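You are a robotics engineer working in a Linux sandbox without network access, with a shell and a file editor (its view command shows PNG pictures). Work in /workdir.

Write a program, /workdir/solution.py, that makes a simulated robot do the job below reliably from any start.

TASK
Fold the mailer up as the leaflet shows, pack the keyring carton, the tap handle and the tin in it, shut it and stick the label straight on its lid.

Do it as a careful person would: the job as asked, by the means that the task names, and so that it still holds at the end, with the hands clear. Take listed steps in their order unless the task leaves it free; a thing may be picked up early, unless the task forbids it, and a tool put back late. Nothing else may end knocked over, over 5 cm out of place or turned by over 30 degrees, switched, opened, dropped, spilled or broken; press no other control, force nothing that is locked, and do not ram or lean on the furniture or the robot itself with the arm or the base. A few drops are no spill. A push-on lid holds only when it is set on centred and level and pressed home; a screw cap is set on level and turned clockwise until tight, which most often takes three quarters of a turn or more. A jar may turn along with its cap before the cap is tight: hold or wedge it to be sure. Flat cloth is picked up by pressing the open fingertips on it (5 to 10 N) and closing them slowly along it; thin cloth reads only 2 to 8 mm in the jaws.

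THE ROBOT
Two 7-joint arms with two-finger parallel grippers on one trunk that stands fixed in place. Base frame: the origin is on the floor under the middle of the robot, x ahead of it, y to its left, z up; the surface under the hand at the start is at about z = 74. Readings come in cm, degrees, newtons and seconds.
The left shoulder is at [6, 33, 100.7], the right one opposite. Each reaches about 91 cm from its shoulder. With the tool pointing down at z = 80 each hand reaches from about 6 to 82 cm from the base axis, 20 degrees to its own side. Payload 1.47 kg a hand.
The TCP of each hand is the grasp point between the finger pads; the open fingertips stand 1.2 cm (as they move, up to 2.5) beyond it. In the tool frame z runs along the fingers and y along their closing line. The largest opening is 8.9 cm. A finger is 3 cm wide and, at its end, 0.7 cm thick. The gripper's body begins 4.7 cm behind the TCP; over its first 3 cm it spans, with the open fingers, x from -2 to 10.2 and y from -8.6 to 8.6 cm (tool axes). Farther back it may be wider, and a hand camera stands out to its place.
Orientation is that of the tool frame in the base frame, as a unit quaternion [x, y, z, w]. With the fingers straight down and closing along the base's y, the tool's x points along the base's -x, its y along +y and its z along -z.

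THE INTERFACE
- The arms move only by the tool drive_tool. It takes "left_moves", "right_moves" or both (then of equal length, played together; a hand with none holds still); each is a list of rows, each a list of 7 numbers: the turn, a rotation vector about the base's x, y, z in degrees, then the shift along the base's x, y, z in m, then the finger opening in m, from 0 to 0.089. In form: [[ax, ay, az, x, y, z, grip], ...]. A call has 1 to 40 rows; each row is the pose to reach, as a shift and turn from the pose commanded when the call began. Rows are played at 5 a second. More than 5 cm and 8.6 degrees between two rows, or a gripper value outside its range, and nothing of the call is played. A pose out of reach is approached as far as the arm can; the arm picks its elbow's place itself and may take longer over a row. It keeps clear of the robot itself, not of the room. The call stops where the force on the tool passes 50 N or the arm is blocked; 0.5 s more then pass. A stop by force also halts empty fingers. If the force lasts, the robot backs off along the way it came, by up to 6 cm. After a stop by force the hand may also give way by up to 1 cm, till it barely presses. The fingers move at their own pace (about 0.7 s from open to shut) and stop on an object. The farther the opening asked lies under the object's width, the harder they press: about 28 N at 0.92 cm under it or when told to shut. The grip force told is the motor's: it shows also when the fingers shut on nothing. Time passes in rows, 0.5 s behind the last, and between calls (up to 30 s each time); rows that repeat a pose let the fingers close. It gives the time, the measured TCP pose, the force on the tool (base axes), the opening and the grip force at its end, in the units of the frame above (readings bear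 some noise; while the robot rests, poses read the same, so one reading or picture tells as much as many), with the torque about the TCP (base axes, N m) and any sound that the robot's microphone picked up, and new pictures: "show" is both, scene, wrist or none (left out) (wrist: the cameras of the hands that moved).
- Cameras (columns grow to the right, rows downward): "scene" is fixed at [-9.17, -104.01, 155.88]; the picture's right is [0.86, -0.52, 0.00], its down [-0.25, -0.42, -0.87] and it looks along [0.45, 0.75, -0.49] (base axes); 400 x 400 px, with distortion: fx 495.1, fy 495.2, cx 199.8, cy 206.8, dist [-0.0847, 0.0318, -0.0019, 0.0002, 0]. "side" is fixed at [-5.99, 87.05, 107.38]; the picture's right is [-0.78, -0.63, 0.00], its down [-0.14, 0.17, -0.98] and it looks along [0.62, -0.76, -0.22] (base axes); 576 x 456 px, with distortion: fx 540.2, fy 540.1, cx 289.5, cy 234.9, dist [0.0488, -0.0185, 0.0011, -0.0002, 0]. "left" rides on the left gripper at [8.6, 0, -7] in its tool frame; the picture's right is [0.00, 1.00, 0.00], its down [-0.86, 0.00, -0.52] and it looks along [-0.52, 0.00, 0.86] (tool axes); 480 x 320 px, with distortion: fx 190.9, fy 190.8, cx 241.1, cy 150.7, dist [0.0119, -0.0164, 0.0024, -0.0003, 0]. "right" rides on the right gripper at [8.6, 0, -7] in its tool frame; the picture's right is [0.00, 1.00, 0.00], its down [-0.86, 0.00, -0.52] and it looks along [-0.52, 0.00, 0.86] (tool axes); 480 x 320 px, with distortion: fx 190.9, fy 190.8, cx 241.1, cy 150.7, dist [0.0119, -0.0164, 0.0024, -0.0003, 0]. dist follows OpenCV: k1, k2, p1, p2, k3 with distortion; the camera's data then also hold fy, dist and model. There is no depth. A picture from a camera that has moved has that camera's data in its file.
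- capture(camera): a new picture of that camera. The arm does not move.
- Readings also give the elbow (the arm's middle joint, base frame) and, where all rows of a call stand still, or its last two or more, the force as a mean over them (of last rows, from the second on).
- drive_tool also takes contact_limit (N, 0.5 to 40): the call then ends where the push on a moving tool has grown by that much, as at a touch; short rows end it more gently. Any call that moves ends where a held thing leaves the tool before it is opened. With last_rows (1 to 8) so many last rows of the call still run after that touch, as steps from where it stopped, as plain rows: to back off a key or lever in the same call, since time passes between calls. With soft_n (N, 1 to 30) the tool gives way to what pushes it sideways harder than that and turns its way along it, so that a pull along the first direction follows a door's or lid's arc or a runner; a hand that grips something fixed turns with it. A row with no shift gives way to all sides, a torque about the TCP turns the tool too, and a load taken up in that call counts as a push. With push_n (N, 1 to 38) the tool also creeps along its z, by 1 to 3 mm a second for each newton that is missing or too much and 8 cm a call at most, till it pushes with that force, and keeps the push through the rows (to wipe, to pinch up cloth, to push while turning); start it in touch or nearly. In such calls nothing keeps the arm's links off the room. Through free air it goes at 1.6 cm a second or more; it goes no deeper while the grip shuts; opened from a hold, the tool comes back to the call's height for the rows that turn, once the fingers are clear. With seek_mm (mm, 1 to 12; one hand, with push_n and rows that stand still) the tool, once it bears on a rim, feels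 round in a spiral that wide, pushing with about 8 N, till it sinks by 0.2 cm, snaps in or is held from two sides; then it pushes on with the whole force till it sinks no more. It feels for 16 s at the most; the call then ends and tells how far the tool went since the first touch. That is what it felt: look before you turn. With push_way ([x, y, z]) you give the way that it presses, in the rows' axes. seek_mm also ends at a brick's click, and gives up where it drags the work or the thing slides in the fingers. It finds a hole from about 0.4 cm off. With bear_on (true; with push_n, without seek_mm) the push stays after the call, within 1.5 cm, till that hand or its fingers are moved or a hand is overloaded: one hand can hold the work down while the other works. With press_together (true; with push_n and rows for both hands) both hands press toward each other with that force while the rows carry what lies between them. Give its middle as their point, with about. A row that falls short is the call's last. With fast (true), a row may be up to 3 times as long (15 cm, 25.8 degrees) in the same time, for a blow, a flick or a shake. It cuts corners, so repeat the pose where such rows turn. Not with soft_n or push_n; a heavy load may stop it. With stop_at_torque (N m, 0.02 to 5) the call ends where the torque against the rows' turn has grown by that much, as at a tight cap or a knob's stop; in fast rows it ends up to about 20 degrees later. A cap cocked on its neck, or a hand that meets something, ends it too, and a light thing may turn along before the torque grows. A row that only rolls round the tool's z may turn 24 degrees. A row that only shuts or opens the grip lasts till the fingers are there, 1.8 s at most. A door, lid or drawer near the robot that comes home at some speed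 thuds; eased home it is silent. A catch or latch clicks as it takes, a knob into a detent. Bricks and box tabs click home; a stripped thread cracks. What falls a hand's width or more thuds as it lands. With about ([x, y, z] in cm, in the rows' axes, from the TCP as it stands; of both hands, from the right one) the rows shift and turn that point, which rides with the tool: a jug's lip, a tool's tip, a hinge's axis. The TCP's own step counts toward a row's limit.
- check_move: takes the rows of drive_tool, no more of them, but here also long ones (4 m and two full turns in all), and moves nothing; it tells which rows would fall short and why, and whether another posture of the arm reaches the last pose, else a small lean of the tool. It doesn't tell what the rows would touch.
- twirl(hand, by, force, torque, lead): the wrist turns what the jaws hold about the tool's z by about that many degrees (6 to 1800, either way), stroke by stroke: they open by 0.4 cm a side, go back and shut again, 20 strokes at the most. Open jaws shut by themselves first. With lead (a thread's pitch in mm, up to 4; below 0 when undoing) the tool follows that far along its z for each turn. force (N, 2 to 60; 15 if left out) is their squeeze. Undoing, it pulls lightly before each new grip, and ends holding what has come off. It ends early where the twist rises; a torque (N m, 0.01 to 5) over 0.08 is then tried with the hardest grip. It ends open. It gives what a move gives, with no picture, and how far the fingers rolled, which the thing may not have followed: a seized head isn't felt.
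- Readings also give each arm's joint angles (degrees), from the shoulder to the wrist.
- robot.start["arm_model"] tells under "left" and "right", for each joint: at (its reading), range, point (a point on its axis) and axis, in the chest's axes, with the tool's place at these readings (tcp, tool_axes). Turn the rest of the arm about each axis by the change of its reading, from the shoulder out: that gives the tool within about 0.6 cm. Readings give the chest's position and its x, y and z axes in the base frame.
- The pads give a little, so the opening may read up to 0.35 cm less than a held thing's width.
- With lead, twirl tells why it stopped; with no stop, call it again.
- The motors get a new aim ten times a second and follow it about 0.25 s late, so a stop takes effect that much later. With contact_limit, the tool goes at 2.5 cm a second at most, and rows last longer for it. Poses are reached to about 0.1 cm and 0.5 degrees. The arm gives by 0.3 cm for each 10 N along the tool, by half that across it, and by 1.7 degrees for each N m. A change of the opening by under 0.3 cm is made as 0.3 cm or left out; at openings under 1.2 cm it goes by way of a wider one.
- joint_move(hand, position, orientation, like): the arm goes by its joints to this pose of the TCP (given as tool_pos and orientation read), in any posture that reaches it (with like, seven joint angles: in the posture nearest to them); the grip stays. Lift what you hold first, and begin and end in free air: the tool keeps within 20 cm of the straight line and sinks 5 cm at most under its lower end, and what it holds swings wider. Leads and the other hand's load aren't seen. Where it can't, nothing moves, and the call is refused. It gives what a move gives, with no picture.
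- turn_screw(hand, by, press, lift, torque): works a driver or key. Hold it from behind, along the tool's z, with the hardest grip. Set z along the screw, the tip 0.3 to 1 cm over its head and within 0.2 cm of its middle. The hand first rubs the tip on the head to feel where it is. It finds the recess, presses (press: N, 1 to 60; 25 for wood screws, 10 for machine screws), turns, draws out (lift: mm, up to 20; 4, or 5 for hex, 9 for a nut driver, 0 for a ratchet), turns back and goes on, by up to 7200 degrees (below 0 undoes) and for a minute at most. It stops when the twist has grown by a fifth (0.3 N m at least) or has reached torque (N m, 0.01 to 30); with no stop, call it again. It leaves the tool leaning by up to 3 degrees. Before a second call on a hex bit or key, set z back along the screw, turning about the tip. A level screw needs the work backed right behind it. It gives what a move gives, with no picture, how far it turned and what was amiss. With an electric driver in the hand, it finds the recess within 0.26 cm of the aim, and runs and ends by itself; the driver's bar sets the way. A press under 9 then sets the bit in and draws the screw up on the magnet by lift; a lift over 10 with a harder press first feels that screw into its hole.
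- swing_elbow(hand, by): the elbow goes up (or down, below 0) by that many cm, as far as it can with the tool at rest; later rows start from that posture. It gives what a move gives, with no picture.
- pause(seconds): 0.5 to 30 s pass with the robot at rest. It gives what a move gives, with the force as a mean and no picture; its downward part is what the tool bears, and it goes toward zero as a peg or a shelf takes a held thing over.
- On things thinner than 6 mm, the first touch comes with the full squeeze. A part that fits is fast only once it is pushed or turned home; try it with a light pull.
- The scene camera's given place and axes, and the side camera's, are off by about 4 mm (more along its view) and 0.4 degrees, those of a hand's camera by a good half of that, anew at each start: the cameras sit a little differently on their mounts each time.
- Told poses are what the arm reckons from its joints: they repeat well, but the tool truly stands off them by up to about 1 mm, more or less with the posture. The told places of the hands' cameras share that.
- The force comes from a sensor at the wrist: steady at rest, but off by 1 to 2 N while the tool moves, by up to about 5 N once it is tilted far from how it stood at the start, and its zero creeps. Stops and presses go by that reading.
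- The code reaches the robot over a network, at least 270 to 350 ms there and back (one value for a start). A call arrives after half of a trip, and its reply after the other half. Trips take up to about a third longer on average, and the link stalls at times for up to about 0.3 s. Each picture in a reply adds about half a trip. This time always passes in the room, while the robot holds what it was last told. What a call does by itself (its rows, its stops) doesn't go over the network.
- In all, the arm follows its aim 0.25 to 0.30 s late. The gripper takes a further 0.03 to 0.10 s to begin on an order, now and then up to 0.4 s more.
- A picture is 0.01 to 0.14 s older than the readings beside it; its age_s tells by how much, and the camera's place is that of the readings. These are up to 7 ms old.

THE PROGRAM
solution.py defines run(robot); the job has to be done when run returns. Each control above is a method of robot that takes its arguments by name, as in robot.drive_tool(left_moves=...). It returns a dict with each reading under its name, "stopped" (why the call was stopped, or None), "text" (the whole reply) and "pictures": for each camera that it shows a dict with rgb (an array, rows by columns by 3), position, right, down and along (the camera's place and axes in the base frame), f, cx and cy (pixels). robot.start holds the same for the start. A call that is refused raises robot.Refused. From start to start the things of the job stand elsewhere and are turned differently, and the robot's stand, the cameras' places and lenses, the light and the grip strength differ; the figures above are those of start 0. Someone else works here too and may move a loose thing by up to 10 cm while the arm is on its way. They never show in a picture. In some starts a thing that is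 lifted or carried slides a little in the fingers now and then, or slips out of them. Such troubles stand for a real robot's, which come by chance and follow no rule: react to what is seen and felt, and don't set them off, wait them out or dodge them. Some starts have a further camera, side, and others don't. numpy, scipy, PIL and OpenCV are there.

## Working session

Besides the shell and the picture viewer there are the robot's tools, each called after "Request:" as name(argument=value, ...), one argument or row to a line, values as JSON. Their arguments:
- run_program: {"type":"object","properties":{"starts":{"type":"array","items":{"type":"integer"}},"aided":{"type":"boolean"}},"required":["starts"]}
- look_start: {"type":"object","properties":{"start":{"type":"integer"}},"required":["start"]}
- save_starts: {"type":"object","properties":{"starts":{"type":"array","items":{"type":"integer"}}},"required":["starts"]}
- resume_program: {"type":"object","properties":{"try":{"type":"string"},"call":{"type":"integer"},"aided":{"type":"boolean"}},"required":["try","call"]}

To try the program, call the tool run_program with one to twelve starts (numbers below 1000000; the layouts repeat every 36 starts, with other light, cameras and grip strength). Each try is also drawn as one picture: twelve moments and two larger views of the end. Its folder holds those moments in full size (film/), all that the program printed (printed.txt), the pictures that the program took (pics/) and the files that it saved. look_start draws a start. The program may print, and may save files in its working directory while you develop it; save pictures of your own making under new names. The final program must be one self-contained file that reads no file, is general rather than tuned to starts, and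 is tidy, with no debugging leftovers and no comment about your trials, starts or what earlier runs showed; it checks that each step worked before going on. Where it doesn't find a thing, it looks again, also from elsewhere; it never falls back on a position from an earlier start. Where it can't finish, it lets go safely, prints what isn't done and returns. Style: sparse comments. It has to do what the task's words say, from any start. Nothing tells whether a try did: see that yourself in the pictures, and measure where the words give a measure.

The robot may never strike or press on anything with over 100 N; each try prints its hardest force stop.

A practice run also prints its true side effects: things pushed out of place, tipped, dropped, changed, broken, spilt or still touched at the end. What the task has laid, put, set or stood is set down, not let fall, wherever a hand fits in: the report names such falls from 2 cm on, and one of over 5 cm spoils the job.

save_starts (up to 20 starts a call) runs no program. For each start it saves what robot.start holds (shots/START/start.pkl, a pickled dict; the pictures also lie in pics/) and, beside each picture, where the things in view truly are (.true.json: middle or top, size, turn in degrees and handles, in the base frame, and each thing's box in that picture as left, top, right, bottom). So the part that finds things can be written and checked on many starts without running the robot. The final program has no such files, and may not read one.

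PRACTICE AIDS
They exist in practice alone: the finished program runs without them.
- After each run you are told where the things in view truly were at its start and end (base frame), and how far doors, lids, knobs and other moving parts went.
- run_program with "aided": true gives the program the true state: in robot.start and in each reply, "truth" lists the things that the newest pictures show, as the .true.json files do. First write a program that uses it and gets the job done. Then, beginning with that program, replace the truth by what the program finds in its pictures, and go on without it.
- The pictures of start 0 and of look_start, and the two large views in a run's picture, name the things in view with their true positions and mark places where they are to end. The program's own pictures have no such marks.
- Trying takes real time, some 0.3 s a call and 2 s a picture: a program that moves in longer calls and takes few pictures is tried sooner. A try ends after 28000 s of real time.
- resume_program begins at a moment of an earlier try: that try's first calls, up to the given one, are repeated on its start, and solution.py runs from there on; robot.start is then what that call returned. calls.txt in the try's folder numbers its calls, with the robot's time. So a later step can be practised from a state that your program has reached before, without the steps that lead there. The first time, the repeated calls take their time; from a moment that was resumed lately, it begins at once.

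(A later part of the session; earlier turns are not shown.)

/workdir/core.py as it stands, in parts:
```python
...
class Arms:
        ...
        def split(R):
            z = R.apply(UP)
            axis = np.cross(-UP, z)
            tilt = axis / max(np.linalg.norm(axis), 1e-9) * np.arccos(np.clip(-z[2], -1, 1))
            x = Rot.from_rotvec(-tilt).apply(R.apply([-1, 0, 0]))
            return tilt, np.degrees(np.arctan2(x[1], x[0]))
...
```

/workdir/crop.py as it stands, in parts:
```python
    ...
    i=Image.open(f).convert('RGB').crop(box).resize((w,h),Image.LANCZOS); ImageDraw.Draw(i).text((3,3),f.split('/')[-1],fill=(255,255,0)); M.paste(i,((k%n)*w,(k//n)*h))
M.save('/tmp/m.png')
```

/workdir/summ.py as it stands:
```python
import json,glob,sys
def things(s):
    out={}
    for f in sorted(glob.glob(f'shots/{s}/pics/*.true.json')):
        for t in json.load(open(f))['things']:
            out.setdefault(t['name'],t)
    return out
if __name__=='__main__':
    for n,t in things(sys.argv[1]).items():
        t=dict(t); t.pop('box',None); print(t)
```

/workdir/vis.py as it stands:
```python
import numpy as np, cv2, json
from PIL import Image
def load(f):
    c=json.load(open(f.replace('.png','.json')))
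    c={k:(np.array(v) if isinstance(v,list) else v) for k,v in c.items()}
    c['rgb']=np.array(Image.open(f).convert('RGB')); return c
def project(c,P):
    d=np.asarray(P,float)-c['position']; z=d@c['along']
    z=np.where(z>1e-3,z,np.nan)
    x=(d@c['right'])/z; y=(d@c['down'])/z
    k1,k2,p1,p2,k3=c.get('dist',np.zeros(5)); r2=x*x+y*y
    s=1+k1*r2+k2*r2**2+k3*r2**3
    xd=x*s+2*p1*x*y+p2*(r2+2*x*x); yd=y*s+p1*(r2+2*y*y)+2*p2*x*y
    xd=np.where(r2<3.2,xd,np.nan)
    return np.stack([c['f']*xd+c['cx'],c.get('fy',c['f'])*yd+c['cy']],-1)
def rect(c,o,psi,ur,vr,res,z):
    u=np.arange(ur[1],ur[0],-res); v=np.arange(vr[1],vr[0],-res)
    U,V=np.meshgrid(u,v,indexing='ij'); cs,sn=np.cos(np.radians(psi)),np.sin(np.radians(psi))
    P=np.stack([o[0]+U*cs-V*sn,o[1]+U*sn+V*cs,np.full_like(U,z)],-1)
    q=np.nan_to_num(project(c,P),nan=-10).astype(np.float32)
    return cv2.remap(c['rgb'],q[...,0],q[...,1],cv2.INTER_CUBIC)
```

View /workdir/start0/pics/000_scene.png

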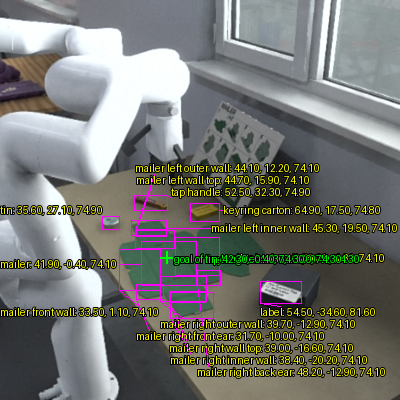

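View /workdir/start0/pics/000_side.png

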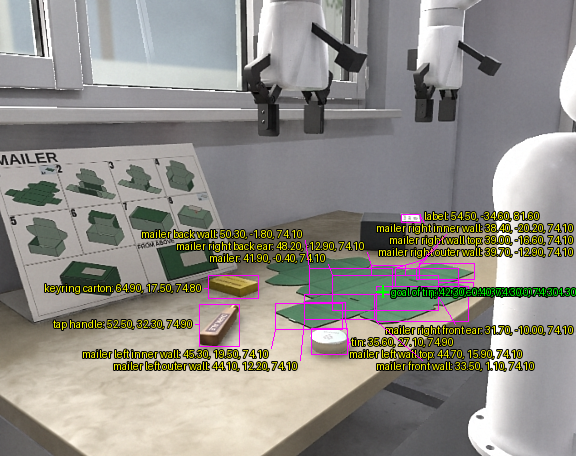

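```bash
cd /workdir && cat arm.py; python3 summ.py 0 | cut -c1-330 | head -40; python3 -c "
import pickle
d=pickle.load(open('shots/0/start.pkl','rb')); print(d.keys()); print({k:(v if k!='rgb' else v.shape) for k,v in d['pictures']['left'].items()}); print(d['arm_model']['left'])"
```

```text
from core import *
import pickle
M=pickle.load(open('/workdir/shots/0/start.pkl','rb'))['arm_model']
CH=np.array([0,0,100.7])
def rot(a,t):
    K=np.array([[0,-a[2],a[1]],[a[2],0,-a[0]],[-a[1],a[0],0]]); return np.eye(3)+np.sin(t)*K+(1-np.cos(t))*K@K
class Kin:
    def __init__(k,s):
        m=M[HAND[s]]; k.s=s; k.at=np.array(m['at']); k.lim=np.array(m['range']); k.P=np.array(m['point'])+CH; k.A=np.array(m['axis']); k.A/=np.linalg.norm(k.A,axis=1)[:,None]
        k.t=np.array(m['tcp'])+CH; k.R=Rot.from_matrix(np.array(m['tool_axes']).T).as_matrix()
    def fk(k,q):
        R=np.eye(3); t=np.zeros(3); P=[];A=[]
        for p,a,d in zip(k.P,k.A,np.radians(q-k.at)):
            P.append(R@p+t); A.append(R@a); r=rot(a,d); t=t+R@(p-r@p); R=R@r
        return R@k.t+t,R@k.R,np.array(P),np.array(A)
    def jac(k,q):
        p,R,P,A=k.fk(q); return p,R,np.r_[np.cross(A,p-P).T/25,A.T]
    def ik(k,q,p,R,bias=None,n=30,gain=0.0):
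        q=np.array(q,float); R=R.as_matrix()
        for i in range(n):
            p0,R0,J=k.jac(q); e=np.r_[(p-p0)/25,Rot.from_matrix(R@R0.T).as_rotvec()]
            if np.linalg.norm(e)<3e-4 and (bias is None or i>0): break
            Ji=J.T@np.linalg.inv(J@J.T+1e-4*np.eye(6)); d=Ji@e
            if bias is not None and i==0: d+=(np.eye(7)-Ji@J)@np.radians(bias(q))*gain
            d*=min(1,0.3/np.abs(d).max()); q=np.clip(q+np.degrees(d),*k.lim.T)
        return q,np.linalg.norm(e)
KIN={s:Kin(s) for s in HAND}
if __name__=='__main__':
    np.set_printoptions(precision=1,suppress=True,linewidth=150)
    B=Frame((43.3,-0.5),-10); s=-1; k=KIN[s]; top=16.9
    for lean in (42,60):
      for roll in (90,270):
        def at(a,g,out=0):
            r=3.8+out*cos(lean); return B.tip([HALF_U-0.4-r*sin(a),s*(1.5+out*sin(lean)),top+r*cos(a)],ry(-a)*tool(s,lean,roll),g)
        q=k.at.copy()
        for t in np.linspace(0,1,20):
            p,R,_=at(0,0,12); q,e=k.ik(q,k.t+(p-k.t)*t,B.R*tool(s,lean*t,roll*t))
        print(lean,roll,q)
        for a in range(0,97,4):
            q,e=k.ik(q,*at(a,0.7)[:2])
            if a%24==0: print('  ',a,q,round(e,3))
{'name': 'mailer', 'centre': [41.9, -0.4, 74.1], 'size': [18.6, 10.3, 0.3], 'yaw': -100.0, 'tilt': 0, 'foot_top_z': [74.0, 74.3]}
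{'name': 'keyring carton', 'centre': [64.9, 17.5, 74.8], 'size': [8.5, 5.0, 1.7], 'yaw': 1.0, 'tilt': 0, 'foot_top_z': [74.0, 75.7]}
{'name': 'mailer inside', 'top': [42.3, -0.4, 74.3], 'size': [14.2, 7.6], 'yaw': -100.0}
{'name': 'tap handle', 'centre': [52.5, 32.3, 74.9], 'size': [12.9, 2.9, 1.8], 'yaw': 118.0, 'tilt': 0, 'foot_top_z': [74.0, 75.8]}
{'name': 'tin', 'centre': [35.6, 27.1, 74.9], 'size': [5.4, 5.4, 1.8], 'yaw': 21.0, 'tilt': 0, 'foot_top_z': [74.0, 75.8]}
{'name': 'label', 'centre': [54.5, -34.6, 81.6], 'size': [8.9, 4.4, 0.0], 'yaw': -61.0, 'tilt': 0, 'foot_top_z': [81.5, 81.6]}
{'name': 'mailer right outer wall', 'centre': [39.7, -12.9, 74.1], 'moves': 'turns', 'axis': [-0.99, 0.17, 0.0], 'pivot': [40.3, -9.6, 74.1], 'now': -0.0, 'shut_open': [90.0, 0.0]}
{'name': 'mailer left inner wall', 'centre': [45.3, 19.5, 74.1], 'handles': [[45.8, 22.0, 74.1]], 'moves': 'turns', 'axis': [0.99, -0.17, 0.0], 'pivot': [44.8, 16.2, 74.1], 'now': -0.0, 'shut_open': [90.0, 0.0]}
{'name': 'mailer right front ear', 'centre': [31.7, -10.0, 74.1], 'handles': [[31.7, -11.7, 74.1]], 'moves': 'turns', 'axis': [-0.99, 0.17, 0.0], 'pivot': [31.8, -7.7, 74.1], 'now': -0.0, 'shut_open': [90.0, 0.0]}
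{'name': 'mailer right wall top', 'centre': [39.0, -16.6, 74.1], 'moves': 'turns', 'axis': [-0.99, 0.17, 0.0], 'pivot': [39.1, -16.3, 74.1], 'now': -0.0, 'shut_open': [90.0, 0.0]}
{'name': 'mailer right inner wall', 'centre': [38.4, -20.2, 74.1], 'handles': [[38.0, -22.8, 74.1]], 'moves': 'turns', 'axis': [-0.99, 0.17, 0.0], 'pivot': [39.0, -16.9, 74.1], 'now': -0.0, 'shut_open': [90.0, 0.0]}
{'name': 'mailer left wall top', 'centre': [44.7, 15.9, 74.1], 'moves': 'turns', 'axis': [0.99, -0.17, 0.0], 'pivot': [44.6, 15.5, 74.1], 'now': -0.0, 'shut_open': [90.0, 0.0]}
{'name': 'mailer right back ear', 'centre': [48.2, -12.9, 74.1], 'handles': [[47.6, -14.5, 74.1]], 'moves': 'turns', 'axis': [-0.99, 0.17, 0.0], 'pivot': [48.8, -10.7, 74.1], 'now': 0.0, 'shut_open': [90.0, 0.0]}
{'name': 'mailer front wall', 'centre': [33.5, 1.1, 74.1], 'moves': 'turns', 'axis': [0.17, 0.99, 0.0], 'pivot': [36.8, 0.5, 74.1], 'now': 0.0, 'shut_open': [90.0, 0.0]}
{'name': 'mailer back wall', 'centre': [50.3, -1.8, 74.1], 'moves': 'turns', 'axis': [-0.17, -0.99, 0.0], 'pivot': [46.9, -1.3, 74.1], 'now': -0.0, 'shut_open': [90.0, 0.0]}
{'name': 'mailer left outer wall', 'centre': [44.1, 12.2, 74.1], 'moves': 'turns', 'axis': [0.99, -0.17, 0.0], 'pivot': [43.5, 8.8, 74.1], 'now': -0.0, 'shut_open': [90.0, 0.0]}
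dict_keys(['stopped', 'text', 'clock', 'left_tool_pos', 'left_orientation', 'left_ft_force', 'left_wrist_torque', 'left_opening', 'left_finger_force', 'left_joint angles', 'left_elbow', 'right_tool_pos', 'right_orientation', 'right_ft_force', 'right_wrist_torque', 'right_opening', 'right_finger_force', 'right_joint angles', 'right_elbow', 'chest position', 'chest axes', 'pictures', 'arm_model'])
{'position': array([ 32.32,  29.09, 112.58]), 'right': array([3.e-04, 1.e+00, 2.e-04]), 'down': array([ 8.558e-01, -4.000e-04,  5.172e-01]), 'along': array([ 0.5172, -0.    , -0.8558]), 'f': 190.9, 'cx': 241.1, 'cy': 150.7, 'fy': 190.8, 'dist': array([ 0.0119, -0.0164,  0.0024, -0.0003,  0.    ]), 'model': 'radial', 'age_s': 0.032, 'rgb': (320, 480, 3)}
{'at': [29.6, -26.5, -18.48, 126.29, -8.27, 79.11, -165.47], 'range': [[-175.0, 175.0], [-116.0, 118.0], [-175.0, 175.0], [-3.0, 181.0], [-175.0, 175.0], [-95.0, 178.0], [-175.0, 175.0]], 'point': [[6.0, 33.0, 0.0], [6.0, 33.0, 0.0], [-5.37, 39.46, 26.22], [-0.67, 38.7, 28.44], [33.57, 30.99, 29.52], [33.57, 30.99, 29.52], [40.93, 29.08, 19.82]], 'axis': [[0.0, 0.0, -1.0], [0.494, 0.8695, 0.0], [0.3879, -0.2204, -0.895], [0.2218, 0.9648, -0.1414], [-0.9507, 0.2462, 0.1886], [0.2507, 0.9681, -0.0002], [-0.0003, 0.0003, 1.0]], 'slides': [False, False, False, False, False, False, False], 'tcp': [40.94, 29.07, 4.84], 'tool_axes': [[-1.0, -0.0002, -0.0003], [-0.0002, 1.0, -0.0003], [0.0003, -0.0003, -1.0]]}
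```

```bash
cd /workdir && cat > top.py <<'E'
import sys,glob,numpy as np,cv2
from vis import *
from summ import things
def top(s,res=0.4):
    cams={f.split('_')[-1][:-4]:load(f) for f in glob.glob(f'shots/{s}/pics/*.png')}
    out=None
    for n in ('scene','side','left','right'):
        if n not in cams: continue
        im=rect(cams[n],(0,0),0,(15,110),(-70,75),res,74.0)
        if n in('left','right'):
            c=dict(cams[n]); m=np.full_like(c['rgb'],255); m[200:]=0 if 0 else m[200:]; m[:130,120:360]=0; c['rgb']=m
            k=rect(c,(0,0),0,(15,110),(-70,75),res,74.0)[...,0]>250
            Y=np.arange(75,-70,-res)[None,:]+0*k
            k&=(Y>8) if n=='left' else (Y<=8)
            out[k]=im[k]
        elif out is None: out=im
    out=np.ascontiguousarray(out)
    for x in range(20,110,20): cv2.putText(out,str(x),(0,int((110-x)/res)+3),0,0.3,(255,255,0))
    for y in range(-60,75,20): cv2.putText(out,str(y),(int((75-y)/res)-6,out.shape[0]-2),0,0.3,(255,255,0))
    cv2.putText(out,str(s),(20,14),0,0.5,(255,0,0),2)
    return out
if __name__=='__main__':
    a=int(sys.argv[1]); ims=[top(s) for s in range(a,a+int(sys.argv[2]))]
    Image.fromarray(np.vstack([np.hstack(ims[i:i+4]) for i in range(0,len(ims),4)])).save('/tmp/m.png')
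E
python3 top.py 0 20
```

```text
(no output)
```

View /tmp/m.png

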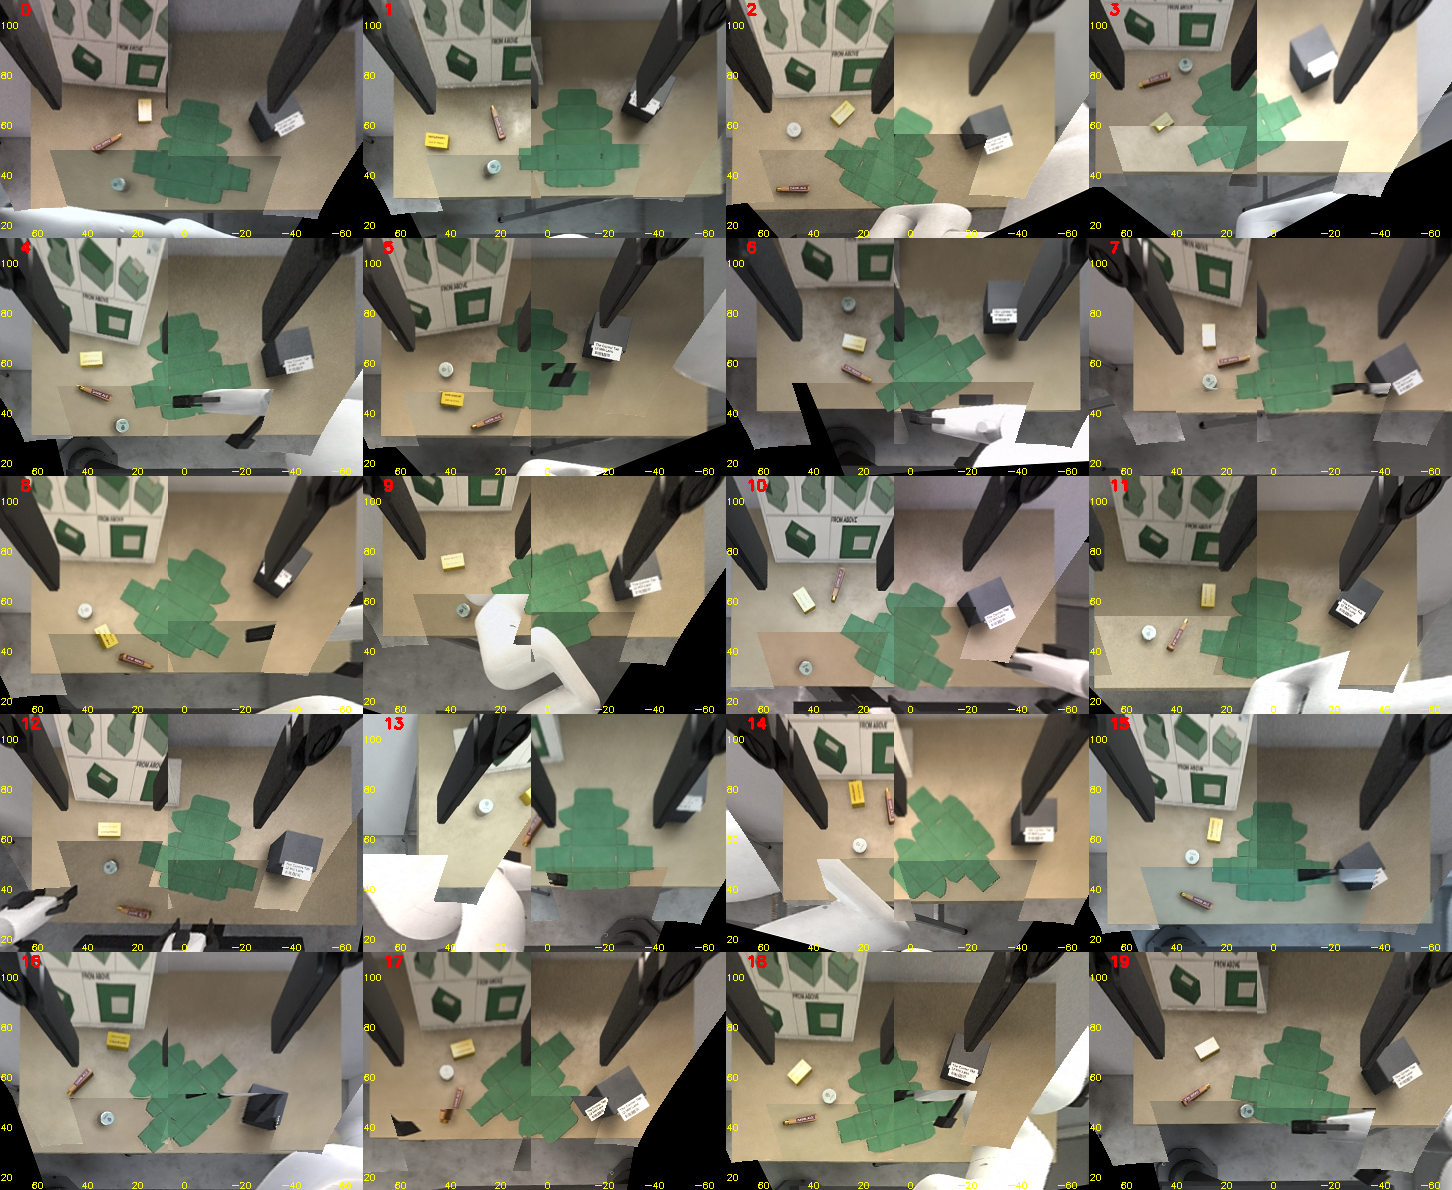

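```bash
cd /workdir && python3 top.py 20 16
```

```text
(no output)
```

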